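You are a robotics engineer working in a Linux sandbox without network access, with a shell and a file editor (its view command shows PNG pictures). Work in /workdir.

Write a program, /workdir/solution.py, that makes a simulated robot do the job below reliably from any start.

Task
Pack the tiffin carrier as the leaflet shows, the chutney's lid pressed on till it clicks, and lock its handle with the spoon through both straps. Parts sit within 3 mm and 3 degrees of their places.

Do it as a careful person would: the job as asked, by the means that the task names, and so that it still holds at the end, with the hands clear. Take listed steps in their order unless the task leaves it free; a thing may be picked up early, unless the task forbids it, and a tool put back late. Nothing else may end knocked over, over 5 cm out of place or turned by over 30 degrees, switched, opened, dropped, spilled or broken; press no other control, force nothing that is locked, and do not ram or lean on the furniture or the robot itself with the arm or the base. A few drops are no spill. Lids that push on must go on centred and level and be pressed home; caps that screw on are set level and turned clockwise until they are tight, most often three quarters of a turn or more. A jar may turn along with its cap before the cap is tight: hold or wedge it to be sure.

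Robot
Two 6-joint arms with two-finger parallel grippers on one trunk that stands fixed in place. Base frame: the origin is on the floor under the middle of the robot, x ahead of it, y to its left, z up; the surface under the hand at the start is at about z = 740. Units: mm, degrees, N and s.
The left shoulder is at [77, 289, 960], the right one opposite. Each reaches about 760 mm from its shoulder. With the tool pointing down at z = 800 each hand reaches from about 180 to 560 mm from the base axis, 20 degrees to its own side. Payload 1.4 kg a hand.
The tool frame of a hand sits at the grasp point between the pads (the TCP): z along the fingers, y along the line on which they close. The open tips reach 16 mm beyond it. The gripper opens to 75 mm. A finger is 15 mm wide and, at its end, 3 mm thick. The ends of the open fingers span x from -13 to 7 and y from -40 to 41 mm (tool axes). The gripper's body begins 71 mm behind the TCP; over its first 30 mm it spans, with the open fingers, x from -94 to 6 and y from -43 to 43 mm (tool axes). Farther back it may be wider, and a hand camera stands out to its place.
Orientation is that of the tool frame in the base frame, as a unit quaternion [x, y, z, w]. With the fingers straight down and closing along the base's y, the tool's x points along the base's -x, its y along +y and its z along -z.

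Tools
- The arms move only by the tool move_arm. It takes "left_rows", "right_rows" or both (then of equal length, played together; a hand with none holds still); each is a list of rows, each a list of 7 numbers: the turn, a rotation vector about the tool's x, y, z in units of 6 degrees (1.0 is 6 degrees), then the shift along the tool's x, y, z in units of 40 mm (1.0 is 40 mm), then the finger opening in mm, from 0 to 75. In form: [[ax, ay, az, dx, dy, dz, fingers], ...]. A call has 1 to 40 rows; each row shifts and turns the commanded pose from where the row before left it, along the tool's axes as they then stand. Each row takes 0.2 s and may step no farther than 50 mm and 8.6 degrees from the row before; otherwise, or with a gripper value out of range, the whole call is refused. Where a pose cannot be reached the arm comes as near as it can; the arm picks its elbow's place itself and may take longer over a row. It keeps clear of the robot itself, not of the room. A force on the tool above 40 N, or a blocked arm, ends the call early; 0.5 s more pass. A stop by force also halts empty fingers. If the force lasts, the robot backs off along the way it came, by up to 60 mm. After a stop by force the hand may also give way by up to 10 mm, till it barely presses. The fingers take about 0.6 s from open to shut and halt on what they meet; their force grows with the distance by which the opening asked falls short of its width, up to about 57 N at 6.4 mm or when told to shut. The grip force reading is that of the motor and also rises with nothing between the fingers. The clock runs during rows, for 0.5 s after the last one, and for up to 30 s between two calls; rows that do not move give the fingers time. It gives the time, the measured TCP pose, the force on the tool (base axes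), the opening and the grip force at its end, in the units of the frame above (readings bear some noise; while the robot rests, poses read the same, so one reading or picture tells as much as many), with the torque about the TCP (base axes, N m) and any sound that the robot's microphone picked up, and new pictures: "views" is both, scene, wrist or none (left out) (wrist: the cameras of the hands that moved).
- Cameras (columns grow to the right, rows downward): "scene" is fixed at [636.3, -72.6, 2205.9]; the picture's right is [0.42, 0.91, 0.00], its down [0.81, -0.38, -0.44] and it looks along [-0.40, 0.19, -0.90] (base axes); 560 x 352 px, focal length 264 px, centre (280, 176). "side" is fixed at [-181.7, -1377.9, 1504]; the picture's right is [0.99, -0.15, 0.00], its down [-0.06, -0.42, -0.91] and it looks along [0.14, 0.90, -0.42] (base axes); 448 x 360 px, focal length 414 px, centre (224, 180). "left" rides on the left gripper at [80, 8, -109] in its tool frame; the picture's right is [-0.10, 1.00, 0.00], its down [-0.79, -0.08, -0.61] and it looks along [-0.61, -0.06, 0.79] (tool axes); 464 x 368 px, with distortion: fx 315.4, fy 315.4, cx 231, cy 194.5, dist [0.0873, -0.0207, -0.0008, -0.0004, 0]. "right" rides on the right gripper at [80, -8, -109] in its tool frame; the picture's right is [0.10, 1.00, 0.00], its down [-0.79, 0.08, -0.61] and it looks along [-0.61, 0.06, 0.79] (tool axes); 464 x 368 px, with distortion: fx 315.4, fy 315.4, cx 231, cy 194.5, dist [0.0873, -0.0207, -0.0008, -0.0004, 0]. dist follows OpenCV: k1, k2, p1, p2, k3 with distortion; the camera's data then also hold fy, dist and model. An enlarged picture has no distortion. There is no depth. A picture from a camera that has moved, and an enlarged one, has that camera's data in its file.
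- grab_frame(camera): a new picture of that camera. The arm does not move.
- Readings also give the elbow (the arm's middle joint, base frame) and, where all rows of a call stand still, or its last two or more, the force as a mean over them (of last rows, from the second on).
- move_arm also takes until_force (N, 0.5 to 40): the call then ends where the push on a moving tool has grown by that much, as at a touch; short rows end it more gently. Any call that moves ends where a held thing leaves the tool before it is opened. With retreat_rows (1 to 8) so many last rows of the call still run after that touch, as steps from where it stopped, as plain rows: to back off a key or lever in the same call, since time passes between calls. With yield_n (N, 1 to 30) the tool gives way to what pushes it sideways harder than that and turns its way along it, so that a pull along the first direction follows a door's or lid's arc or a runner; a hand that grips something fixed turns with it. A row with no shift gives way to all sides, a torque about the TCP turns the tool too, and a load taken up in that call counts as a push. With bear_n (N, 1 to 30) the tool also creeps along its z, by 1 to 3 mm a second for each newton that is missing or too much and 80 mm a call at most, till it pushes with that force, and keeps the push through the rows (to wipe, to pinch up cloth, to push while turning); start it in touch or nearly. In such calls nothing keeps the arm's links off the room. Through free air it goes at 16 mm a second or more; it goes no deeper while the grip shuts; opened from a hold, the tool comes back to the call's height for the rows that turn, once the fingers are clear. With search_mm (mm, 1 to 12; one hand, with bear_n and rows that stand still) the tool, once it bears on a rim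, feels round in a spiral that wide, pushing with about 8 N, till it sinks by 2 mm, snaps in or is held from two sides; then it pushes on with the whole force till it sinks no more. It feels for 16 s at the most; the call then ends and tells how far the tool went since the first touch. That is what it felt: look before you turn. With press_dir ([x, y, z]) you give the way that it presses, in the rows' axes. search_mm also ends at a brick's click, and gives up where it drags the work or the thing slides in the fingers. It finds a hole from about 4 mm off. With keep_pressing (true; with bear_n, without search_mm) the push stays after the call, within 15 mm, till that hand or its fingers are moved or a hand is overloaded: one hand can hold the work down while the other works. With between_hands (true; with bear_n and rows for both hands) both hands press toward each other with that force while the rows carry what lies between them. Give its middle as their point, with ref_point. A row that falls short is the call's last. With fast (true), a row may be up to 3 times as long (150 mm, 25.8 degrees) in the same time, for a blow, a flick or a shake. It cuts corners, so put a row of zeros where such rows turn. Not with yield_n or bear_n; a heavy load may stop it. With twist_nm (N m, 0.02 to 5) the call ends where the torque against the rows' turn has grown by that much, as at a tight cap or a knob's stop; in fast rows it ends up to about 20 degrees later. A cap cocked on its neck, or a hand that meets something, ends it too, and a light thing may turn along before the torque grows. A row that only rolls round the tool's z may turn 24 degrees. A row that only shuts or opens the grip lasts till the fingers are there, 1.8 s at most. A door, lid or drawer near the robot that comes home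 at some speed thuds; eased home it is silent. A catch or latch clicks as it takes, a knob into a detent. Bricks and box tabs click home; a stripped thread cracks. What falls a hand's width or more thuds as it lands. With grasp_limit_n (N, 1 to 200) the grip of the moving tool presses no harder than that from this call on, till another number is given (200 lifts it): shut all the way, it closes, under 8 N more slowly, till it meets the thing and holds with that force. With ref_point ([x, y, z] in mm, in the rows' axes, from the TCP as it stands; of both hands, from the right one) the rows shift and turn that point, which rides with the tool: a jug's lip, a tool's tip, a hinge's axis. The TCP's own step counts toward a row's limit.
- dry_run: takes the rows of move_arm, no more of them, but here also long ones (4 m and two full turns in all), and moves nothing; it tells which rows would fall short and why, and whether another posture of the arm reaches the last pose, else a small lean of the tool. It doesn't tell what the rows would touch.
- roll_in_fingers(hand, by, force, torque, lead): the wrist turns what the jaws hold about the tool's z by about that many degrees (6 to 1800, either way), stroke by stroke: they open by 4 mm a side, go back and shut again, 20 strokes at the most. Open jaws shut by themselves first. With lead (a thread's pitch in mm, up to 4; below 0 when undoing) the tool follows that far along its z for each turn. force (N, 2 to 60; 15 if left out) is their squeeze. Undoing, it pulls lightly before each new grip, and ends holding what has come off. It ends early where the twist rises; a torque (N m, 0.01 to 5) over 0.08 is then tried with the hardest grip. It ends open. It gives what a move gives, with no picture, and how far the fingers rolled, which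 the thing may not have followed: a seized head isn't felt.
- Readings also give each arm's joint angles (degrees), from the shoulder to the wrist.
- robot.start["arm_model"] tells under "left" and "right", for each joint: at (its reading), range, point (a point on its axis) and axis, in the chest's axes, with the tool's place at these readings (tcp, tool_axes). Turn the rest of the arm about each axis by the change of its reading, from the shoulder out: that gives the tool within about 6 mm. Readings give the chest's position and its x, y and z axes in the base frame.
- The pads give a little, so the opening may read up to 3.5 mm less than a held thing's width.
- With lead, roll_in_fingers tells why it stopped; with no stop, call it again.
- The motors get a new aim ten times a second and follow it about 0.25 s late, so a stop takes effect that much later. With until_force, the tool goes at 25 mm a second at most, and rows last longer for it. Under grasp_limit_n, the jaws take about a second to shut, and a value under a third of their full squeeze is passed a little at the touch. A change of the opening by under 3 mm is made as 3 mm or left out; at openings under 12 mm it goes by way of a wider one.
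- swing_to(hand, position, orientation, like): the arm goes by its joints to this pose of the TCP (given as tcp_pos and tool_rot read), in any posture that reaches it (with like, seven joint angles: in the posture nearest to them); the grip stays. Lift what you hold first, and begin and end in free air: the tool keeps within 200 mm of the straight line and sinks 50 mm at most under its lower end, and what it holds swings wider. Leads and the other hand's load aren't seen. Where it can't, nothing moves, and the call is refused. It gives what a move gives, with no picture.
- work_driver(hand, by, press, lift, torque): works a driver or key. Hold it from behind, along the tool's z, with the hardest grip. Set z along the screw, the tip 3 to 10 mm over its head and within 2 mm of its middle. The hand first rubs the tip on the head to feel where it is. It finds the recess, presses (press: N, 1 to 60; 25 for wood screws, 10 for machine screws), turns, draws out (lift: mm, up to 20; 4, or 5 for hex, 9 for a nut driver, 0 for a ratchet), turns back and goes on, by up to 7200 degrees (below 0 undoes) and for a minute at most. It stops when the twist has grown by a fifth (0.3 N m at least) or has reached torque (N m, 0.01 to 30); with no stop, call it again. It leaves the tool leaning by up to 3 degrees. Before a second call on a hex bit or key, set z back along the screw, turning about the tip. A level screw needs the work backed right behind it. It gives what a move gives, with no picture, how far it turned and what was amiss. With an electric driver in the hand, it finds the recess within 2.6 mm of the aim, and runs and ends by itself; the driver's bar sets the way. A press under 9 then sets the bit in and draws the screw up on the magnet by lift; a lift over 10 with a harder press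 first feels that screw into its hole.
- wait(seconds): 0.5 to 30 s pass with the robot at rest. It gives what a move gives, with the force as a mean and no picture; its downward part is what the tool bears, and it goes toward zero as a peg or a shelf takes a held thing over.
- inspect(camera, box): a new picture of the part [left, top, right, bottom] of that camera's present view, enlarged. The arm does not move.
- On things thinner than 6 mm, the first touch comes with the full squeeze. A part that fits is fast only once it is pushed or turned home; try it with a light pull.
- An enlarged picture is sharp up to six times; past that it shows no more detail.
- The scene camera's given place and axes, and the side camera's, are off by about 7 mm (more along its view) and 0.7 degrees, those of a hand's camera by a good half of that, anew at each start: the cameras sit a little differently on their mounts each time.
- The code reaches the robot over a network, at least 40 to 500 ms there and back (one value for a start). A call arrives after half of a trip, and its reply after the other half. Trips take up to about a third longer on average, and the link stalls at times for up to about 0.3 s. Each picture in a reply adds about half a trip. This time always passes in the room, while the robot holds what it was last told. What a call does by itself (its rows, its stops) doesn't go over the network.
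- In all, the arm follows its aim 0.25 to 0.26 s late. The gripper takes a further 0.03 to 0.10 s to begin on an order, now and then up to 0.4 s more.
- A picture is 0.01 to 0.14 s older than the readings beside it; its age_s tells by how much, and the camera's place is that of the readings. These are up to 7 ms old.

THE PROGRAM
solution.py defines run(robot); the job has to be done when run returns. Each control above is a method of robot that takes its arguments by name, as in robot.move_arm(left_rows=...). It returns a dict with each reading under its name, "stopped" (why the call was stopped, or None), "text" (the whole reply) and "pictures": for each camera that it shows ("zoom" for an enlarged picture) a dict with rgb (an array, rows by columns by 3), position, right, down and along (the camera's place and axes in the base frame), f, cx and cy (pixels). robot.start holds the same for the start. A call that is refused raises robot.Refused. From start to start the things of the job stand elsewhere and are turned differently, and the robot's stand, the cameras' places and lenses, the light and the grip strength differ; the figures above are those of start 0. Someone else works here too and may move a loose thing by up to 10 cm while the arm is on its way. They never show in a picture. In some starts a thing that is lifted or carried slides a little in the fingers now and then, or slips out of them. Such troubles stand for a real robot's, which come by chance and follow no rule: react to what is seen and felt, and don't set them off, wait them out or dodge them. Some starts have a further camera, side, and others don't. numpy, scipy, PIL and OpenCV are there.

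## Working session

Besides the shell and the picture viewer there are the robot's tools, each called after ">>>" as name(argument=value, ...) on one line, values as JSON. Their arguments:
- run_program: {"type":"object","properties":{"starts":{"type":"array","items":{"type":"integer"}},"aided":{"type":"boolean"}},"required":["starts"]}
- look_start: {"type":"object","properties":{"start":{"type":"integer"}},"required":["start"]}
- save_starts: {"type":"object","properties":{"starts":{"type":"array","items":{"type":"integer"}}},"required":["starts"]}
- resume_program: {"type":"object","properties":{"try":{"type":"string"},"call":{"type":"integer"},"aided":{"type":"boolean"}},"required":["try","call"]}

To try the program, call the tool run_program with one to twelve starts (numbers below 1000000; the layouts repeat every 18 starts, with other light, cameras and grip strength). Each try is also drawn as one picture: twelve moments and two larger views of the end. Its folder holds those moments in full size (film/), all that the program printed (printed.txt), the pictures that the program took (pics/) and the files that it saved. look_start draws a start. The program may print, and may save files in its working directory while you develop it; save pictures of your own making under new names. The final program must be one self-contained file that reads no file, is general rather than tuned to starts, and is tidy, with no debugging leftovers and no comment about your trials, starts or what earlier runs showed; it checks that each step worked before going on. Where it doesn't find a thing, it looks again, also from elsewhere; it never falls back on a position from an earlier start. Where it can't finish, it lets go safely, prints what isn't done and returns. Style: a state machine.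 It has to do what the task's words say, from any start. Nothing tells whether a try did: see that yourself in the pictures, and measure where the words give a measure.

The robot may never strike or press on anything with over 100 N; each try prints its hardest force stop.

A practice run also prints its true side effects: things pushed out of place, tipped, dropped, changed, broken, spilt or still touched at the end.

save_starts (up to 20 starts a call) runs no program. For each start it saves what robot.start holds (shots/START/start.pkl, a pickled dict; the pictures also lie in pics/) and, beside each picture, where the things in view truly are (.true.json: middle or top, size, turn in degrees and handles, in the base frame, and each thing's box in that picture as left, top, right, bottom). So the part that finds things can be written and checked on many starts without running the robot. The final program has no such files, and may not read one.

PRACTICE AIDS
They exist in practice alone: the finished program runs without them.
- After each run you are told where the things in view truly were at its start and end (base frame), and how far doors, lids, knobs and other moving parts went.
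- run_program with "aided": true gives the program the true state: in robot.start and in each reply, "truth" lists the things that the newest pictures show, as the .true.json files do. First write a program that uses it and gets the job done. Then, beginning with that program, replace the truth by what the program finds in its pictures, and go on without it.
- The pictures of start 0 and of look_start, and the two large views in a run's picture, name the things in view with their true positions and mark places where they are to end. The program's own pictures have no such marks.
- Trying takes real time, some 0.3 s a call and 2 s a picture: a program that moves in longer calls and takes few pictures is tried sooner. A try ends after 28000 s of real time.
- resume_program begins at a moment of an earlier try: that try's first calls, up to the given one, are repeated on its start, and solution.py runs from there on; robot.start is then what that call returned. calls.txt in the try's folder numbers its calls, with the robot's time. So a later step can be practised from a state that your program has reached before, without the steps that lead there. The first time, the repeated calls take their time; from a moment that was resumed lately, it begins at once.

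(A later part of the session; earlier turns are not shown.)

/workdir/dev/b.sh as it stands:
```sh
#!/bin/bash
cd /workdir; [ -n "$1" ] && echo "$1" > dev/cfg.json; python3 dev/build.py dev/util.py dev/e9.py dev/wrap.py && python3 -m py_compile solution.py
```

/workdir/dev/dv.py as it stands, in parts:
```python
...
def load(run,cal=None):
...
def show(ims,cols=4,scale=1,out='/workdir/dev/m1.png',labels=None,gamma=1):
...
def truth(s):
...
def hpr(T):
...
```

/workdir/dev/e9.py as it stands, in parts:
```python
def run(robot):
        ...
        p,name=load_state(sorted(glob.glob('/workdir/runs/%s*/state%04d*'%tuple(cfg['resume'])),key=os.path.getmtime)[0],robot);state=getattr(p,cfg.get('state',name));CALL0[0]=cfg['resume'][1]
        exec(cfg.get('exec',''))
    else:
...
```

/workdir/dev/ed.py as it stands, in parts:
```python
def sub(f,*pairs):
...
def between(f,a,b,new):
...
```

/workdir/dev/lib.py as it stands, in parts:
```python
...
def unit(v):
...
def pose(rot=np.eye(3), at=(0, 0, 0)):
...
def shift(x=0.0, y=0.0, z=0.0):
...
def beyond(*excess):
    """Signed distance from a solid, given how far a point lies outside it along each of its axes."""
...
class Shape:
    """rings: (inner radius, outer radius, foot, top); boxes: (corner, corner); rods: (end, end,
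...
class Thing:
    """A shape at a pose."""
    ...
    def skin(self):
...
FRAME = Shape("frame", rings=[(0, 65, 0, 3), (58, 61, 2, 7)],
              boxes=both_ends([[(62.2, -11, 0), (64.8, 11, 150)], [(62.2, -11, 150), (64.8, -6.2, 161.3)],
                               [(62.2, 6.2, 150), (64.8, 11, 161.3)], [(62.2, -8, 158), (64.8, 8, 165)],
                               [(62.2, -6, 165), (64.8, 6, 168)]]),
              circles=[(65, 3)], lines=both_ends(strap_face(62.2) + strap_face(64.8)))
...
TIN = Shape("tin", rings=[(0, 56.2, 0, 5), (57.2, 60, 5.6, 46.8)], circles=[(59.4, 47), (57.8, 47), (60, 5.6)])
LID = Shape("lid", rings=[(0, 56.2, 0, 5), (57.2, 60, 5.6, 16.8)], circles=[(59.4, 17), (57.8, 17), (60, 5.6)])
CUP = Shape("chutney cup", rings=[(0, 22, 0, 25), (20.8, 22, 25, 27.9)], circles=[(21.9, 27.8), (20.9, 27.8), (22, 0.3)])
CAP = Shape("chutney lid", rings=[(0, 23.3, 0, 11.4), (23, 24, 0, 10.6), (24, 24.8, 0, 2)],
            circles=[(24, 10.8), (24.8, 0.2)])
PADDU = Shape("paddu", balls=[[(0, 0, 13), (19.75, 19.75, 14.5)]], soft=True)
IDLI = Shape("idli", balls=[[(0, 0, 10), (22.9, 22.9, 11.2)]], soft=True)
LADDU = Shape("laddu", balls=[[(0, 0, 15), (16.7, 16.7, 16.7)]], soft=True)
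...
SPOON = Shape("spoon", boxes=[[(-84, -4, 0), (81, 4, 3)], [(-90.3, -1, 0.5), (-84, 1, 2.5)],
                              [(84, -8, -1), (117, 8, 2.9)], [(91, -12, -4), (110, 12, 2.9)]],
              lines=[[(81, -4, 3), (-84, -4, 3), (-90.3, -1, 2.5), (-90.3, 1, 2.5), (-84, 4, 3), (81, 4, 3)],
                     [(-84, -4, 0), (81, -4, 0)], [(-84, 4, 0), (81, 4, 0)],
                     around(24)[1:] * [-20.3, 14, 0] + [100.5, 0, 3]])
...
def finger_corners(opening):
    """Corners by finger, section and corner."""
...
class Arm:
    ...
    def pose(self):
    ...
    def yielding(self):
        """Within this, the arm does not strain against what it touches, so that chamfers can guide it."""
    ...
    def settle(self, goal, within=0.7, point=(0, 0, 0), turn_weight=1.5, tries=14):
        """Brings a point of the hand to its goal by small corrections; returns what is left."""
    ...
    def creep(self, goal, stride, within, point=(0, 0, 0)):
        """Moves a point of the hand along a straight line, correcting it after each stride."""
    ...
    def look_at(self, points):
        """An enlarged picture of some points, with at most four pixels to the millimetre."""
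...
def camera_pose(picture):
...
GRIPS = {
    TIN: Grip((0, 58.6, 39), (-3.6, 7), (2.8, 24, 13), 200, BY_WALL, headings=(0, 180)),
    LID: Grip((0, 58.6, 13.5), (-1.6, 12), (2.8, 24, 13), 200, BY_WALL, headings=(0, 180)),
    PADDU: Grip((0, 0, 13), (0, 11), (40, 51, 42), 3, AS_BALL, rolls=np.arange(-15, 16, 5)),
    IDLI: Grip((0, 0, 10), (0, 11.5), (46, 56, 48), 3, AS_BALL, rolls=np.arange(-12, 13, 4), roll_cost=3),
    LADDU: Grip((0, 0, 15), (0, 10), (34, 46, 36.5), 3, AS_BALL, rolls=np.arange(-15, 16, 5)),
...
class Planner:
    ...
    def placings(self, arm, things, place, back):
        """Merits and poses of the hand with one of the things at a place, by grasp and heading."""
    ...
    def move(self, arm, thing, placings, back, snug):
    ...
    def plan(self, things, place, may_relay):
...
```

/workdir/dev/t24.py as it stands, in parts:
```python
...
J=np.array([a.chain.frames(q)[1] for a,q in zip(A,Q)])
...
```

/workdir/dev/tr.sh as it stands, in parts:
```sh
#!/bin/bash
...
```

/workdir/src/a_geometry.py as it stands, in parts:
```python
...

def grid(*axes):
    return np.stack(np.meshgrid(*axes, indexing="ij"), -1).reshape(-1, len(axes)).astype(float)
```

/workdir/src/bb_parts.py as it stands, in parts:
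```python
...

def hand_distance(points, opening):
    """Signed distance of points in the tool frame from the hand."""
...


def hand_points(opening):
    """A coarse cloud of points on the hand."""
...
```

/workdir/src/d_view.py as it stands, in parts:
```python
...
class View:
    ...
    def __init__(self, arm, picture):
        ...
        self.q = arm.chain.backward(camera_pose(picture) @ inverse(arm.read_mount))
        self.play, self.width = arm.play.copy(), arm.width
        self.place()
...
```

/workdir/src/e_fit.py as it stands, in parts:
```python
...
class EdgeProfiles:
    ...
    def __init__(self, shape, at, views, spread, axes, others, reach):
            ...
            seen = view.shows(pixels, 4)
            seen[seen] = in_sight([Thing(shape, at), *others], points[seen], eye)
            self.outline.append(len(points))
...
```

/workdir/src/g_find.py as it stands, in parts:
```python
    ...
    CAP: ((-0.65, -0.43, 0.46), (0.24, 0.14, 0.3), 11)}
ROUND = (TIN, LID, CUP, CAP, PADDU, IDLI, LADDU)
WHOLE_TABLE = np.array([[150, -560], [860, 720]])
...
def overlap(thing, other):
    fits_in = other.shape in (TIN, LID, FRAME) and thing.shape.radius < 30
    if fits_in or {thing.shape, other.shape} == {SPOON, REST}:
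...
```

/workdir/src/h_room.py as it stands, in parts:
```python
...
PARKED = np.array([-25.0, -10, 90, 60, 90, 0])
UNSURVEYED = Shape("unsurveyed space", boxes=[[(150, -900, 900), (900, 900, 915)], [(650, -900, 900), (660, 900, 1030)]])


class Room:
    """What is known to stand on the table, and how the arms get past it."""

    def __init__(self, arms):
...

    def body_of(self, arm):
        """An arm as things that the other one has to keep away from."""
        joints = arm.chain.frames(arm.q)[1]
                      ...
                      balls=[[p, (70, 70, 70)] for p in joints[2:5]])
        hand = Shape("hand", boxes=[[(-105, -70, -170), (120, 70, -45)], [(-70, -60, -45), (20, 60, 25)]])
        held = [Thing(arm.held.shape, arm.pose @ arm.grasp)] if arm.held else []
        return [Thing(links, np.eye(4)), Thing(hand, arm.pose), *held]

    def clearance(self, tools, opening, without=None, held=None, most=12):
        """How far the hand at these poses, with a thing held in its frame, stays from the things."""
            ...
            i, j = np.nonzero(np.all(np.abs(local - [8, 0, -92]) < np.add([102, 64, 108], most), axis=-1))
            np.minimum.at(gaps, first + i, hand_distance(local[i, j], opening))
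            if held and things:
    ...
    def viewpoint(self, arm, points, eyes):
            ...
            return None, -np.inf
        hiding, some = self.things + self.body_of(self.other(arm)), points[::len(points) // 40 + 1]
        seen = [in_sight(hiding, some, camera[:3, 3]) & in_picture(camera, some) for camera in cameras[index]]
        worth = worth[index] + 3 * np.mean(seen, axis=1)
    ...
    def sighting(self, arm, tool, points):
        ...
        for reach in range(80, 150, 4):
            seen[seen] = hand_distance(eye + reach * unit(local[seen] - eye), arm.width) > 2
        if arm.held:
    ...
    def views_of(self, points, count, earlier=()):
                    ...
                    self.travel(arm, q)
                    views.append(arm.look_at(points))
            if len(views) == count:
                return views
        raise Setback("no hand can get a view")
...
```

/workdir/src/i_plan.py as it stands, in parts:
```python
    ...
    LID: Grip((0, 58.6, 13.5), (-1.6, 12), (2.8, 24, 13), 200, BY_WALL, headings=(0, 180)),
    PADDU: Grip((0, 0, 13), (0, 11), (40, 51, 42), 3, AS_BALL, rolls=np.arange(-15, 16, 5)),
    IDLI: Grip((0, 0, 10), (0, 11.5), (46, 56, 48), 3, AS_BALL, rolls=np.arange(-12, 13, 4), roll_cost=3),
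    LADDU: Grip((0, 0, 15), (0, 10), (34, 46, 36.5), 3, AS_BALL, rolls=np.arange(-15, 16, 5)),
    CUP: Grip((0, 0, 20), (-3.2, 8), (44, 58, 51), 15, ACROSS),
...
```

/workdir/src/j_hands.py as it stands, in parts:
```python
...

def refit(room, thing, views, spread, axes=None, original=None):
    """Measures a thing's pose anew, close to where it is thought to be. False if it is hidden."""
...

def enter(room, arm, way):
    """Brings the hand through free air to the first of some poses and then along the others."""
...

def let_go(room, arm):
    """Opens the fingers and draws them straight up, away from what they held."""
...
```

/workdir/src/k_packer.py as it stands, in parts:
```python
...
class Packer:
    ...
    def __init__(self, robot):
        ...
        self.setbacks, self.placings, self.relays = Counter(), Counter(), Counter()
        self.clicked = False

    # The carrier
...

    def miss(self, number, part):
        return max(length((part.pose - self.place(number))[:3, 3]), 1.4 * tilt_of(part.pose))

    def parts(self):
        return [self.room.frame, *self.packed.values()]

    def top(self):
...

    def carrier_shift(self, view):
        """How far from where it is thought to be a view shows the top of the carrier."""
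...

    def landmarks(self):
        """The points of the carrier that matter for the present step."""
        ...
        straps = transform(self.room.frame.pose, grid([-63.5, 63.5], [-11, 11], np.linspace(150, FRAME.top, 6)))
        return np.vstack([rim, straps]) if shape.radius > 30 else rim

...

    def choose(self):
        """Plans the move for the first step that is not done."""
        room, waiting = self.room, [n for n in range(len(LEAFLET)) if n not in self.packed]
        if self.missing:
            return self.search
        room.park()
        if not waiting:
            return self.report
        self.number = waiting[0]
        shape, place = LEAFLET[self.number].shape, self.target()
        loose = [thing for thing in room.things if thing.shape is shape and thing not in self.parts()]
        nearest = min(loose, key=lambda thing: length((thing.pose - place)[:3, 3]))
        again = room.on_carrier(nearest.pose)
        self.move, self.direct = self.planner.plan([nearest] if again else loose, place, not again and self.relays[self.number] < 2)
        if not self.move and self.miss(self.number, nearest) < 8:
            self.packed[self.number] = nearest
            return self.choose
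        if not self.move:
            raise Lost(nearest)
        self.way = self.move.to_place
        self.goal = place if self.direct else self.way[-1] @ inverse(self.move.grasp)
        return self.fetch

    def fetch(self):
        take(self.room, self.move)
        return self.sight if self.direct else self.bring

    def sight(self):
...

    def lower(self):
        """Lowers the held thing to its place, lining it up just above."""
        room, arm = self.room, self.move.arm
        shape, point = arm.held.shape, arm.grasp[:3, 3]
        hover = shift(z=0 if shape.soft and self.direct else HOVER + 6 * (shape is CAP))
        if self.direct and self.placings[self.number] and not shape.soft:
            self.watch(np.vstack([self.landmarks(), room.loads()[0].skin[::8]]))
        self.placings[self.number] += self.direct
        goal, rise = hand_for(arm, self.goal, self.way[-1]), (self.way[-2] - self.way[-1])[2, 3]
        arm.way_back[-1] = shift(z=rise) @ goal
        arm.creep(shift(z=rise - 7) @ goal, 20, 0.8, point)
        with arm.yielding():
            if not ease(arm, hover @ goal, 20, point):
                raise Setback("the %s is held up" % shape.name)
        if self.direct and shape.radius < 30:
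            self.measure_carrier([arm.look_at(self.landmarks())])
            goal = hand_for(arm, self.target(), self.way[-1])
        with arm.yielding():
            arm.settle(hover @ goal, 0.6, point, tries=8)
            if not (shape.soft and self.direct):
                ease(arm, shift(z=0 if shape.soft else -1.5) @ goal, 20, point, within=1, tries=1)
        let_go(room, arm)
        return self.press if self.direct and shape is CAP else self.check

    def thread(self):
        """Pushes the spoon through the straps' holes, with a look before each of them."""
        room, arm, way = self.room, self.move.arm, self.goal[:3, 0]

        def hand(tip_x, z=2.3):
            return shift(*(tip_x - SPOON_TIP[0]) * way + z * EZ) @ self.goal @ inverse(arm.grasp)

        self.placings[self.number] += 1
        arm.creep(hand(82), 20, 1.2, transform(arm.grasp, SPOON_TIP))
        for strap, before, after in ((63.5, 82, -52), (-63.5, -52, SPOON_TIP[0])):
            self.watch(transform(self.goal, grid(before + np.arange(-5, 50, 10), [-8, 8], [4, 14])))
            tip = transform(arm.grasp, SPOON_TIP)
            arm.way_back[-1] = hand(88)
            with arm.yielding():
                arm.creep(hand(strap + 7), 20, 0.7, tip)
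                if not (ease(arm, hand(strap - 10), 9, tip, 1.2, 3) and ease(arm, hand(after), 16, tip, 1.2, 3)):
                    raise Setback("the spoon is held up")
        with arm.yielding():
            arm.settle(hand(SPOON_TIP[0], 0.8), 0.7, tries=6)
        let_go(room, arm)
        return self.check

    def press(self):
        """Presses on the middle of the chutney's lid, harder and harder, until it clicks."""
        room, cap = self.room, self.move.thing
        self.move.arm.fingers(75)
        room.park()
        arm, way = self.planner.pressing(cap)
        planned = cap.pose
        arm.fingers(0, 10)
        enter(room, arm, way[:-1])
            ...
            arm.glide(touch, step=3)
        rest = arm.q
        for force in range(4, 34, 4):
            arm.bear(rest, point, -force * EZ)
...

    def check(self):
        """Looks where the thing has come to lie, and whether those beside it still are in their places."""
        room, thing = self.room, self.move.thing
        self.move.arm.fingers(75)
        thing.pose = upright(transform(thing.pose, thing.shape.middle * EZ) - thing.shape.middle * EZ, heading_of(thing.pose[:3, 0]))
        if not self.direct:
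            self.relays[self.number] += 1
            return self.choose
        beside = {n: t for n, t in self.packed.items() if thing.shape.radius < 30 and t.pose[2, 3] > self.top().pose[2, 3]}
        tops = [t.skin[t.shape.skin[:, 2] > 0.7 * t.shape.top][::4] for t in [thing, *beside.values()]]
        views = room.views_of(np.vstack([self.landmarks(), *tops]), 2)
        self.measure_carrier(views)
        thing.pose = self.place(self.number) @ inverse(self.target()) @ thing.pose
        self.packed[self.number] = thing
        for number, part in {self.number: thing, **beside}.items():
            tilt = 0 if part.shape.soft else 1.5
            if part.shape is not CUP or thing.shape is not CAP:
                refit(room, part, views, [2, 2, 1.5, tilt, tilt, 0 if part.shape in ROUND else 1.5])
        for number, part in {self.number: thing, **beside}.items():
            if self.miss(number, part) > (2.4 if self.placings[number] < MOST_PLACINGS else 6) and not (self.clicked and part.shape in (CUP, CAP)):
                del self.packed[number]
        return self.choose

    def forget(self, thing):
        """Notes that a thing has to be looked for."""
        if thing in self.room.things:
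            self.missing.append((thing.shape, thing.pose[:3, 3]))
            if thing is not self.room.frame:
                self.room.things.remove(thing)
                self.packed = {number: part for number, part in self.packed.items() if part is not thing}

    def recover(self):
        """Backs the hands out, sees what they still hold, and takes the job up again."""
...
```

```bash
cd /workdir/dev; python3 - <<'E'
from ed import *
between('src/bb_parts.py','def hand_distance','def hand_points','''class Hand:
    """The shape of a hand in its tool frame."""
    middle, size = np.array([8.0, 0, -92]), 165

    def __init__(self, opening):
        self.opening = opening

    def distance(self, points):
        x, y, z = np.moveaxis(points, -1, 0)
        back, front, pad, outside = (np.interp(-z, -FINGER[:, 0], column) for column in FINGER.T[1:])
        y = np.abs(y) - self.opening / 2
        fingers = beyond(np.maximum(0.75 * (back - x), x - front), np.maximum(pad - y, 0.95 * (y - outside)),
                         np.maximum(z - FINGER[0, 0], FINGER[-1, 0] - z))
        return np.minimum(fingers, PALM.distance(points))


''')
sub('src/h_room.py',("hand_distance(local[i, j], opening)","Hand(opening).distance(local[i, j])"),
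 ("hand_distance(eye + reach * unit(local[seen] - eye), arm.width)","Hand(arm.width).distance(eye + reach * unit(local[seen] - eye))"),
 ('''    def body_of(self, arm):
        """An arm as things that the other one has to keep away from."""''','''    def body_of(self, arm, hand=ROOM_FOR_HAND):
        """An arm as things that are in the other one's way."""'''),
 ('''        hand = Shape("hand", boxes=[[(-105, -70, -170), (120, 70, -45)], [(-70, -60, -45), (20, 60, 25)]])
''',''),
 ('''

class Room:''','''
ROOM_FOR_HAND = Shape("hand", boxes=[[(-105, -70, -170), (120, 70, -45)], [(-70, -60, -45), (20, 60, 25)]])


class Room:'''),("1030)]])\n\nROOM","1030)]])\nROOM"),
 ('''        hiding, some = self.things + self.body_of(self.other(arm)), points[::len(points) // 40 + 1]
''','''        hiding, some = self.things + self.screening(arm), points[::len(points) // 40 + 1]
'''),
 ('''    def clearance(self''','''    def screening(self, arm):
        """The other arm, as it may stand in the way of this one's camera."""
        return self.body_of(self.other(arm), Hand(self.other(arm).width))

    def clearance(self'''),
 ('''                    views.append(arm.look_at(points))
''','''                    views.append(arm.look_at(points))
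                    views[-1].screening = self.screening(arm)[:2]
'''))
sub('src/d_view.py',("self.play, self.width = arm.play.copy(), arm.width","self.play, self.width, self.screening = arm.play.copy(), arm.width, []"))
sub('src/e_fit.py',("[Thing(shape, at), *others]","[Thing(shape, at), *others, *view.screening]"))
sub('src/i_plan.py',("(40, 51, 42), 3,","(40, 51, 42), 2,"),("(46, 56, 48), 3,","(46, 56, 48), 2,"),("(34, 46, 36.5), 3,","(34, 46, 36.5), 2,"))
between('src/j_hands.py','def refit','def enter','''def grazing(eye, point):
    """Whether an eye is too low over a point to tell how far away it is."""
    return unit(eye - point)[2] < 0.56


def refit(room, thing, views, spread, axes=None, original=None):
    """Measures a thing's pose anew, close to where it is thought to be. False if it is hidden."""
    others = [other for other in room.things + room.loads() if other not in (thing, original)]
    for scale in (1, 3):
        fit = Fit(thing.shape, thing.pose, views, scale * np.array(spread), others, axes)
        if fit.seen < 0.11 and scale == 1:
            return False
        if fit.seen >= 0.11 and fit.support > 0.72:
            eye = views[0].pose[:3, 3]
            unsure = unit(eye - thing.middle) * (len(views) == 1 and grazing(eye, thing.middle))
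            thing.pose = shift(*unsure * (unsure @ (thing.pose - fit.pose)[:3, 3])) @ fit.pose
            return True
    raise Lost(thing)


''')
E
grep -n "hand_distance" ../src/*
```

```text
(no output)
```

```bash
cd /workdir/dev; python3 - <<'E'
from ed import *
sub('src/j_hands.py',("(len(views) == 1 and grazing(eye, thing.middle))","(len(views) == 1 and not spread[3] and grazing(eye, thing.middle))"))
f='src/k_packer.py'
sub(f,("        self.clicked = False\n","        self.clicked, self.unchecked = False, None\n"))
between(f,'    def miss(','    def parts(','''    def miss(self, number, part):
        """How far a part is off its place. What matters most for one that nests is that it is all the way down."""
        weights = (0.75, 0.75, 1.4) if part.shape in (TIN, LID) else (1, 1, 0.6)
        return max(length((part.pose - self.place(number))[:3, 3] * weights), 1.4 * tilt_of(part.pose))

''')
between(f,'    def carrier_shift(','    def landmarks(','''    def carrier_shift(self, view, part):
        """How far from where it is thought to be a view shows a part of the carrier."""
        seen = Thing(part.shape, part.pose)
        try:
            refit(self.room, seen, [view], [2.5, 2.5, 1, 0, 0, 1.5 * (part.shape is FRAME)], original=part)
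        except Lost:
            raise Lost(self.room.frame) from None
        return shift(*(seen.pose - part.pose)[:3, 3])

    def measure_carrier(self, views, trusted=True):
        """Brings the carrier and the views into agreement: the carrier follows the first view if that
        is trusted, and the views then follow the carrier."""
        small = LEAFLET[self.number].shape in CONTENTS
        for view in views:
            change = self.carrier_shift(view, self.top() if small or view.arm.held else self.room.frame)
            if trusted and view is views[0]:
                self.shift_carrier(change)
            else:
                view.pose, view.hand = inverse(change) @ view.pose, inverse(change) @ view.hand
        refit(self.room, self.room.frame, views, [0.7, 0.7, 0, 0, 0, 1.5])

''')
sub(f,("if shape.radius > 30 else rim","if shape not in CONTENTS else rim"))
between(f,'    def choose(','    def fetch(','''    def choose(self):
        """Plans the move for the first step that is not done; of like food, the nearest place comes first."""
        room, waiting = self.room, [n for n in range(len(LEAFLET)) if n not in self.packed]
        if self.missing or self.unchecked:
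            return self.search if self.missing else self.check
        room.park()
        if CAP_STEP in self.packed and not self.clicked:
            return self.press
        if not waiting:
            return self.report
        shape = LEAFLET[waiting[0]].shape
        alike = itertools.takewhile(lambda n: LEAFLET[n].shape is shape, waiting)
        self.number = min(alike, key=lambda n: self.place(n)[0, 3])
        place, loose = self.target(), [thing for thing in room.things if thing.shape is shape and thing not in self.parts()]
        nearest = min(loose, key=lambda thing: length((thing.pose - place)[:3, 3]))
        again = room.on_carrier(nearest.pose)
        self.move, self.direct = self.planner.plan([nearest] if again else loose, place, not again and self.relays[self.number] < 2)
        if not self.move and self.miss(self.number, nearest) < 8:
            self.packed[self.number] = nearest
            return self.choose
        if not self.move:
            raise Lost(nearest)
        self.way = self.move.to_place
        self.goal = place if self.direct else self.way[-1] @ inverse(self.move.grasp)
        return self.fetch

''')
between(f,'    def lower(','    def thread(','''    def lower(self):
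        """Lowers the held thing to its place, lining it up just above."""
        room, arm = self.room, self.move.arm
        shape, point, rise = arm.held.shape, arm.grasp[:3, 3], (self.way[-2] - self.way[-1])[2, 3]
        hover = shift(z=0 if shape.soft and self.direct else HOVER + 6 * (shape is CAP))

        def aim():
            if self.direct and shape in CONTENTS:
                self.measure_carrier([arm.look_at(self.landmarks())])
            return hand_for(arm, self.target() if self.direct else self.goal, self.way[-1])

        goal = hand_for(arm, self.goal, self.way[-1])
        arm.way_back[-1] = shift(z=rise) @ goal
        if self.direct and (self.placings[self.number] or grazing((goal @ arm.mount)[:3, 3], goal[:3, 3])):
            aim()
            self.watch(np.vstack([self.landmarks(), thinned(room.loads()[0].skin, 24)]))
            goal = hand_for(arm, self.target(), self.way[-1])
        self.placings[self.number] += self.direct
        arm.creep(shift(z=rise - 7) @ goal, 20, 0.8, point)
        with arm.yielding():
            if not ease(arm, hover @ goal, 20, point):
                raise Setback("the %s is held up" % shape.name)
        goal = aim()
        with arm.yielding():
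            arm.settle(hover @ goal, 0.6, point, tries=8)
            if not (shape.soft and self.direct):
                ease(arm, shift(z=0 if shape.soft else -1.5) @ goal, 20, point, within=1, tries=1)
        return self.release

    def release(self):
        """Opens the fingers and draws them straight up, away from what they held."""
        arm, (thing,) = self.move.arm, self.room.loads()
        level = (self.place(self.number) if self.direct else self.goal)[2, 3]
        thing.pose = upright([*transform(thing.pose, thing.shape.middle * EZ)[:2], level], heading_of(thing.pose[:3, 0]))
        self.room.things.append(thing)
        arm.held, self.unchecked = None, thing if self.direct else None
        self.relays[self.number] += not self.direct
        rise = 40 if thing.shape is SPOON else (arm.way_back[-1] - arm.pose)[2, 3]
        arm.way_back[0 if thing.shape is SPOON else -1:] = [shift(z=rise) @ arm.pose]
        arm.fingers(GRIPS[thing.shape].release)
        leave(arm)
        arm.fingers(75)
        return self.choose

''')
between('src/j_hands.py','def let_go',None,'')
sub(f,('''tries=6)
        let_go(room, arm)
        return self.check
''','''tries=6)
        return self.release
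'''),
('''        room, cap = self.room, self.move.thing
        self.move.arm.fingers(75)
        room.park()
''','''        room, cap = self.room, self.packed[CAP_STEP]
'''),
('''        rest = arm.q
''','''        rest, self.unchecked = arm.q, self.packed.pop(CAP_STEP)
'''),
('''        arm.fingers(75)
        return self.check
''','''        arm.fingers(75)
        if not self.clicked:
            raise Setback("the chutney's lid has not clicked")
        return self.check
'''),
("KIT = {","CAP_STEP = [step.shape for step in LEAFLET].index(CAP)\nKIT = {"))
between(f,'    def check(','    def recover(','''    def check(self):
        """Looks where the thing has come to lie, and whether those beside it still are in their places."""
        room, thing = self.room, self.unchecked
        parts = {n: t for n, t in self.packed.items() if thing.shape in CONTENTS and t.pose[2, 3] > self.top().pose[2, 3]}
        parts[self.number] = thing
        tops = [thinned(t.skin[t.shape.skin[:, 2] > 0.7 * t.shape.top], 12) for t in parts.values()]
        views = room.views_of(np.vstack([self.landmarks(), *tops]), 2)
        self.measure_carrier(views)
        for part in reversed(parts.values()):
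            tilt = 0 if part.shape.soft else 1.5
            seen = refit(room, part, views, [2, 2, 1.5, tilt, tilt, 0 if part.shape in ROUND else 1.5])
            if part is thing and not seen:
                raise Setback("the %s is hidden" % thing.shape.name)
        self.packed[self.number], self.unchecked = thing, None
        for number, part in parts.items():
            allowed = 2.4 if self.placings[number] < MOST_PLACINGS else 6
            if self.miss(number, part) > allowed and not (part.shape is CUP and thing.shape is CAP or part.shape is CAP and self.clicked):
                del self.packed[number]
        return self.choose

    def forget(self, thing):
        """Notes that a thing has to be looked for."""
        if thing in self.room.things:
            self.missing.append((thing.shape, thing.pose[:3, 3]))
            if thing is not self.room.frame:
                self.room.things.remove(thing)
                self.packed = {number: part for number, part in self.packed.items() if part is not thing}
                self.unchecked = None if thing is self.unchecked else self.unchecked

''')
sub('src/g_find.py',("ROUND = (TIN, LID, CUP, CAP, PADDU, IDLI, LADDU)","CONTENTS = (CUP, CAP, PADDU, IDLI, LADDU)\nROUND = (TIN, LID, *CONTENTS)"),("thing.shape.radius < 30","thing.shape in CONTENTS"))
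sub('src/a_geometry.py',("def grid(","def thinned(points, most):\n    return points[::len(points) // most + 1]\n\n\ndef grid("))
sub('src/h_room.py',("points[::len(points) // 40 + 1]","thinned(points, 40)"))
sub('dev/e9.py',("        exec(cfg.get('exec',''))","        p.__dict__.setdefault('unchecked',None);exec(cfg.get('exec',''))"))
E
cd ..; grep -n "radius < 30\|radius > 30" src/*; dev/b.sh '{"resume":["025",577],"setbacks":2,"upto":13}'
```

```text
(no output)
```

>>> resume_program(try="025_start0", call=577)

```text
start 0: the program ran to its end; ended at 1472 s after 123 calls; force stops 0; side effects: sp block tipped; sp spindle tipped; tf idli1 on the floor; sp block was pushed out of place; sp spindle was pushed out of place; picture: runs/030_start0/film.png
truly, at the start (base frame, mm): carrier frame middle [400.0, 45.0, 824.0], turned -77.0 degrees; tiffin tin middle [242.0, 222.0, 763.0], turned 77.0 degrees; tiffin tin middle [258.0, 403.0, 763.0], turned 105.0 degrees; tiffin tin middle [424.0, 420.0, 763.0], turned 96.0 degrees; shallow tiffin lid middle [396.0, 254.0, 748.0], turned 90.0 degrees; fried paddu dumpling middle [223.0, -103.0, 757.0], turned -90.0 degrees; fried paddu dumpling middle [301.0, -208.0, 757.0], turned -8.0 degrees; fried paddu dumpling middle [393.0, -349.0, 753.0], turned -135.0 degrees; fried paddu dumpling middle [550.0, -273.0, 753.0], turned 15.0 degrees; small idli middle [297.0, -79.0, 754.0], turned 14.0 degrees; small idli middle [204.0, -273.0, 754.0], turned 3.0 degrees; small idli middle [391.0, -93.0, 754.0], turned -115.0 degrees; boondi laddu middle [376.0, -195.0, 759.0], turned 169.0 degrees; boondi laddu middle [503.0, -190.0, 755.0], turned 53.0 degrees; chutney cup middle [225.0, 79.0, 754.0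], turned 62.0 degrees; carrier handle middle [558.0, 207.0, 763.0], turned 84.0 degrees
truly, at the end (base frame, mm): carrier frame middle [401.0, 43.0, 824.0], turned -79.0 degrees; tiffin tin middle [242.0, 222.0, 763.0], turned 77.0 degrees; tiffin tin middle [402.0, 43.0, 767.0], turned -85.0 degrees; tiffin tin middle [403.0, 42.0, 809.0], turned 87.0 degrees; shallow tiffin lid middle [396.0, 254.0, 748.0], turned 90.0 degrees; fried paddu dumpling middle [419.0, 70.0, 761.0], turned -144.0 degrees; small idli middle [384.0, 63.0, 800.0], turned -33.0 degrees; small idli middle [392.0, 14.0, 800.0], turned 94.0 degrees; boondi laddu middle [376.0, -196.0, 759.0], turned 169.0 degrees; boondi laddu middle [503.0, -190.0, 755.0], turned 53.0 degrees; chutney cup middle [225.0, 79.0, 754.0], turned 62.0 degrees; carrier handle middle [558.0, 207.0, 763.0], turned 84.0 degrees; long locking spoon middle [572.0, -79.0, 756.0], turned -90.0 degrees; green chutney lid middle [264.0, 1.0, 745.0], turned 99.0 degrees; noodle sieve middle [443.0, 615.0, 746.0], turned 90.0 degrees; teak piston middle [518.0, 615.0, 753.0], turned 90.0 degrees
```

```bash
cd /workdir; dev/tr.sh 030
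```

```text
030_start0

578 MOVE 8 idli l -100,40,-12 50,40,-12 m-5.3 RELAY
601 !! move_arm stopped in row 13 (left hand): the held thing left the tool; the commanded pose is now the measured one ['heard: t
601 !! Setback: the left arm was stopped: stopped in row 13 (left hand): the held thing left the tool; the commanded pose is now t
690 !! Setback: the idli is not to be seen
700 !! Setback: the idli is not where it was
698 F21 idli [46, 45, 44] [407.5 -217.7 743.2] d [-1.8 -2.5 1.2 0 0 0.] sup 0.41 seen 1.72 [0.3 0.4 0.5 0 0 0.]
698 -- choose 44
700 !! Setback: the idli is not where it was
```

```bash
cd /workdir; head -32 runs/030_start0/trace.txt | cut -c1-220
```

```text
577 -- choose 1
578 == MOVE 8 idli l -100,40,-12 50,40,-12 m-5.3 RELAY
579 fingers l (48,) 48.1 0.0
581 F0 idli [0] [206 -271.9 744.7] d [1.9 1.1 -0.3 0 0 0.] sup 1.00 seen 1.00 [0.1 0.6 0.4 0 0 0.]
583 settle 1.1 l [208.9 -265.9 792.7] [1 0.4 -0.3 -0.1 0.3 0.] F [-1.9 4 -0.9]
584 F1 idli [1] [205.2 -272.9 744.1] d [-0.5 -0.1 0.1 0 0 0.] sup 0.95 seen 1.00 [0.2 0.6 0.3 0 0 0.]
589 settle 0.6 l [209.1 -265.7 777.6] [0 0.3 0.2 0 0.6 -0.2] F [1 -2.3 0.]
594 settle 2.0 l [208.4 -265.8 762.8] [0.1 -0.7 1.9 -0.6 0.1 -0.2] F [2.8 -5.8 1.6]
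595 fingers l (37, 2) 42.5 2.0
597 settle 2.2 l [208.2 -265.1 796.6] [1 1.1 -1.6 0.1 -0.2 0.2] F [1.1 -3.3 -1.4]
598 settle 1.6 l [208.4 -265.8 817.8] [-0.4 1.1 -1.2 0 0.2 -0.1] F [-1 0.9 -2.8]
600 F2 idli [2] [205.7 -268.1 797.4] d [-0.5 3.2 -1.6 0 0 -0.] sup 1.00 seen 0.72 [0.3 0.1 0.6 0 0 0.]
600 -- bring 21
601 !! move_arm stopped in row 13 (left hand): the held thing left the tool; the commanded pose is now the measured one ['heard: thud, thud', 'stopped in row 13 (left hand): the held thing left the tool; the commanded po
601 !! Setback: the left arm was stopped: stopped in row 13 (left hand): the held thing left the tool; the commanded pose is now the measured one
601 -- recover 24
602 fingers l (37.0, 2) 37.3 0.0
603 fingers l (75,) 75.1 0.1
603 -- choose 24
603 -- search 24
671 F3 idli [32, 34, 33] [777 -162.4 787.3] d [1.8 9.4 -3 0 0 -0.] sup 0.37 seen 1.66 [0.3 0.1 0.2 0 0 0.]
671 F4 idli [32, 33, 34] [900.7 -154.1 744.2] d [-3.5 5.7 2.2 0 0 0.] sup 0.24 seen 2.03 [0.4 0.2 0.2 0 0 0.]
671 F5 idli [32, 33, 34] [859.7 -134.9 737.1] d [-5.5 -8.1 -4.9 0 0 0.] sup 0.30 seen 2.78 [0.3 0.2 0.2 0 0 0.]
671 F6 idli [32, 34, 33] [803.6 -174.2 744.3] d [1.4 -5.4 2.3 0 0 0.] sup 0.30 seen 2.72 [0.2 0.2 0.1 0 0 0.]
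678 F7 idli [36, 37, 35] [904.4 744.3 745.9] d [-5.8 4.1 3.9 0 0 0.] sup 0.33 seen 2.67 [0.4 0.2 0.2 0 0 0.]
678 F8 idli [37, 36, 35] [844.8 735.7 789.7] d [-2.4 4.5 -0.6 0 0 -0.] sup 0.36 seen 1.39 [0.3 0.2 0.2 0 0 0.]
678 F9 idli [37, 35, 36] [907.8 663.6 743.3] d [-5.4 1.4 1.3 0 0 0.] sup 0.48 seen 1.00 [0.3 0.1 0.2 0 0 0.]
678 F10 idli [37, 36, 35] [869.9 663.2 786.6] d [1.7 -5 -3.7 0 0 -0.] sup 0.33 seen 1.31 [0.3 0.2 0.2 0 0 0.]
684 F11 idli [39, 38, 40] [845.3 718.1 790.7] d [-1.9 -1.1 0.4 0 0 0.] sup 0.36 seen 2.22 [0.3 0.2 0.2 0 0 0.]
684 F12 idli [40, 39, 38] [764.6 690.4 742.] d [-1.6 -1.8 0 0 0 -0.] sup 0.33 seen 1.83 [0.3 0.2 0.3 0 0 0.]
684 F13 idli [38, 39, 40] [886.5 768 744.5] d [-8.7 3.8 2.5 0 0 -0.] sup 0.25 seen 2.19 [0.3 0.2 0.3 0 0 0.]
684 F14 idli [39, 38, 40] [792 692 790.2] d [-1.2 -0.2 -0.1 0 0 -0.] sup 0.28 seen 2.31 [0.3 0.2 0.2 0 0 0.]
```

View /workdir/runs/030_start0/film.png

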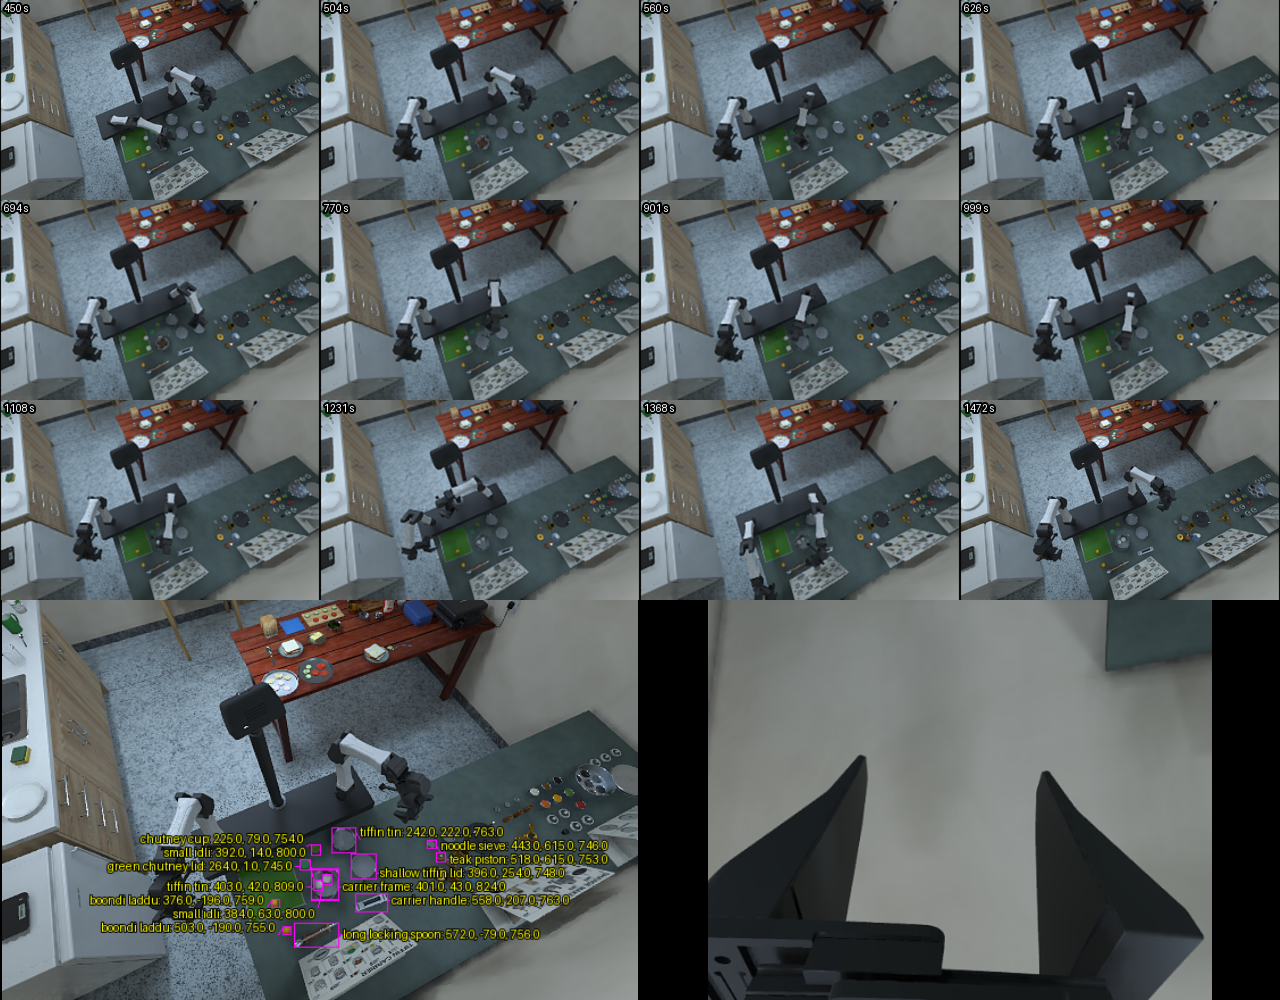

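```bash
cd /workdir/dev; export OMP_NUM_THREADS=1 OPENBLAS_NUM_THREADS=1; cat > t26.py <<'E'
from dv import *
ims=[]
for s in range(18):
    st=pickle.load(open(f'/workdir/shots/{s}/start.pkl','rb'))
    if 'side' not in st['pictures']: continue
    p=st['pictures']['side'];C=camera_pose(p);k=4
    def pr(P): l=transform(inverse(C),np.array(P,float));return (l[...,:2]/l[...,2:]*p['f']+[p['cx'],p['cy']])*k
    im=cv2.resize(np.uint8(255*(p['rgb']/255)**.55),None,fx=k,fy=k,interpolation=cv2.INTER_CUBIC)
    sg=np.sign(C[1,3])
    for z,col in((815,(255,0,0)),(895,(255,255,0))):
        cv2.polylines(im,[np.int32(pr([(-140,-450,z),(135,-450,z),(135,450,z),(-140,450,z)]))],True,col,1)
    c=np.int32(pr([30,sg*250,860]));ims.append(im[max(0,c[1]-200):c[1]+160,max(0,c[0]-270):c[0]+270]);print(s,C[:3,3])
show(ims[:4],2)
E
python3 t26.py
```

```text
0 [ -181.7 -1377.9  1504. ]
1 [  708.2 -1127.7  1674.5]
2 [ -523.  -1382.6  1531.7]
3 [ -374.7 -1418.6  1571.2]
4 [ -601.9 -1225.   1611.2]
5 [ -316.7 -1126.5  1484.1]
6 [ -292.3 -1423.7  1286.4]
7 [ -173.4 -1276.5  1367.2]
8 [ -540.4 -1247.7  1461.6]
9 [ -904.6 -1190.   1578.6]
10 [  806.5 -1155.8  1663.3]
11 [ 778.8 -923.6 1169.2]
12 [ 822.3 -696.5 1692.3]
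13 [   27.8 -1028.9  1199.6]
14 [ -387.7 -1349.6  1473.9]
15 [  657. -1200.  1559.]
16 [   78.5 -1088.5  1312.7]
17 [   26.7 -1329.4  1436. ]
```

View /workdir/dev/m1.png

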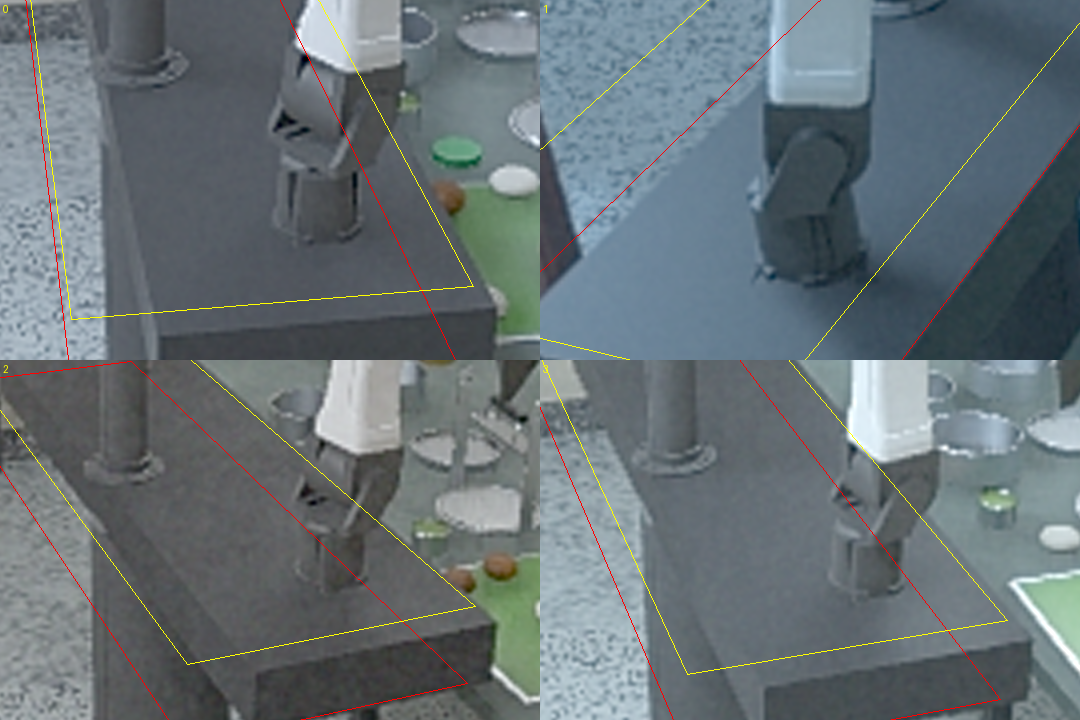

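```bash
cd /workdir/dev; export OMP_NUM_THREADS=1 OPENBLAS_NUM_THREADS=1; cat > t25.py <<'E'
from t24 import *
eyes=[];rays=[[],[]]
for s,px in((0,[(495,308),(497,350)]),(2,[(493,262),(494,305)]),(3,[(490,282),(490,326)])):
    st=pickle.load(open(f'/workdir/shots/{s}/start.pkl','rb'));p=st['pictures']['side'];C=camera_pose(p);k=4
    l=transform(inverse(C),[30,-250,860]);c=np.int32((l[:2]/l[2]*p['f']+[p['cx'],p['cy']])*k);eyes.append(C[:3,3])
    for r,u in zip(rays,px): r.append(C[:3,:3]@unit(np.r_[((np.add(u,np.maximum(c-[270,200],0)))/k-[p['cx'],p['cy']])/p['f'],1]))
for r in rays:
    r=np.array(r);e=np.array(eyes);print(e+r*((-450-e[:,1])/r[:,1])[:,None])
body=np.vstack([grid([-94,-60,-25,8],[-43,0,43],[-63,-82,-101]),finger_corners(50)[:,3:].reshape(-1,3)])
wr=np.array([[-44,0,z] for z in range(-100,-210,-15)])
cam=grid([70,104],[-28,28],[-102,-136])
own=np.concatenate([np.linspace(J[:,0]-[0,0,50],J[:,1],5,axis=1),np.linspace(J[:,1],J[:,2],14,axis=1)],1)
B,W,C=(transform(E,x) for x in(body,wr,cam))
dB,dW,dC=(length(x[:,:,None]-own[:,None]).min((1,2)) for x in(B,W,C))
def terms(p):
    box=lambda a:beyond(a[...,0]-150,np.maximum(p[0]-a[...,2],a[...,2]-p[1]),abs(a[...,1])-p[2]).min(1)
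    return np.array([box(B)-p[3],box(W)-p[4],box(C)-p[5],dB-p[6],dW-p[7],dC-p[8]])
def res(p): m=terms(p).min(0);return np.where(hit,m,np.minimum(m,0))
best=min((least_squares(res,np.array([810,857,450,10,45,10,50,80,50])+np.random.default_rng(k).normal(size=9)*5,loss='soft_l1',f_scale=2) for k in range(10)),key=lambda s:s.cost)
print(best.x.round(),best.cost);r=res(best.x);w=terms(best.x).argmin(0)
for k in range(6): print(k,(hit&(w==k)).sum(),np.percentile(r[hit&(w==k)],[0,5,25,50,75,95,100]) if (hit&(w==k)).any() else '')
for i in np.argsort(-r)[:12]: print(A[i].side[0],hit[i],E[i,:3,3].round().astype(int),hpr(E[i]),terms(best.x)[:,i].round(),Q[i].round())
E
python3 t25.py
```

```text
[[ 151.59 -450.    875.61]
 [ 154.96 -450.    875.46]
 [ 158.15 -450.    869.18]]
[[ 155.59 -450.    840.5 ]
 [ 161.34 -450.    829.08]
 [ 162.16 -450.    823.66]]
[812. 867. 436.   8.  35.  -7.  41.  81.  26.] 861.8768957141451
0 120 [-9.63 -5.45 -1.99  0.19  1.89  6.08 23.5 ]
1 0 
2 42 [-12.29  -9.93  -4.81   0.01   6.41   9.88  11.54]
3 1 [-0. -0. -0. -0. -0. -0. -0.]
4 0 
5 6 [-8.19 -7.14 -3.57 -0.16  4.75  8.2   9.04]
l True [159 103 878] [24, -3, 8] [ 23.  89. 119. 118. 139. 169.] [ 52.   3. 126.  59.  89.  76.]
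l True [194 432 871] [112, -8, 4] [ 21.  79. 132.  87. 121. 111.] [-59.   0. 132.  56.  86.  53.]
l True [186  50 865] [34, -24, -2] [ 17.  90. 125. 167. 161. 188.] [ 41.  14. 125.  46.  66.  74.]
r True [ 216 -441  781] [-115, 8, 1] [ 12.  28.  82. 115. 106. 138.] [-47.   7. 148.  21.  97.  68.]
r True [276 158 760] [39, 39, 6] [ 42.  61.  12. 337. 208. 319.] [ 67.  45. 102.  -4. 103.  26.]
l True [245  87 766] [57, 15, 1] [ 31.  71.  10. 179. 159. 269.] [ 49.  23. 129.  32. 104. 106.]
r True [274 -65 760] [4, 9, -6] [ 88. 114.  10. 230. 186. 196.] [ 48.  32. 117.  29. 100.  43.]
l True [224 138 760] [65, 16, 7] [ 15.  57.  10. 135. 140. 239.] [ 44.  22. 136.  35. 103. 110.]
l True [289 -59 782] [14, 21, -1] [ 78. 108.   9. 280. 197. 296.] [ 60.  41.  94.  37. 110.  73.]
r True [ 151 -306  880] [-42, -15, -3] [ 18.  78. 136.  21.  52.   9.] [-20. -12. 144.  63.  87.  23.]
l True [232 410 812] [69, 43, 10] [16. 63.  9. 81. 66. 77.] [ -8.  -8. 161.  11. 132.  51.]
r True [276 -16 760] [-16, 11, 3] [ 80. 111.   8. 253. 190. 256.] [ 50.  33. 115.  25.  98.  66.]
```

```bash
cd /workdir/dev; export OMP_NUM_THREADS=1 OPENBLAS_NUM_THREADS=1; cat > t26.py <<'E'
from dv import *
ims=[]
for s in range(18):
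    st=pickle.load(open(f'/workdir/shots/{s}/start.pkl','rb'));row=[]
    for cam in ('scene',):
        p=st['pictures'][cam];C=camera_pose(p)
        g=grid(np.arange(50,950,3.5),np.arange(-700,950,4),[740]);l=transform(inverse(C),g);u=np.float32(l[:,:2]/l[:,2:]*p['f']+[p['cx'],p['cy']]).reshape(258,-1,2)
        im=cv2.remap(p['rgb'],u,None,cv2.INTER_CUBIC);im=np.uint8(255*(im/255)**.6)
        y=max(t.skin[:,1].max() for t in truth(s));c=int((y+700)/4);cv2.line(im,(c,0),(c,300),(255,0,0));cv2.line(im,(0,int(150/3.5)),(40,int(150/3.5)),(255,0,0));ims.append(im);print(round(y),end=' ')
show(ims[:12],3)
E
python3 t26.py
```

```text
480 480 403 372 467 369 492 620 584 405 575 415 478 483 489 649 434 518 
```

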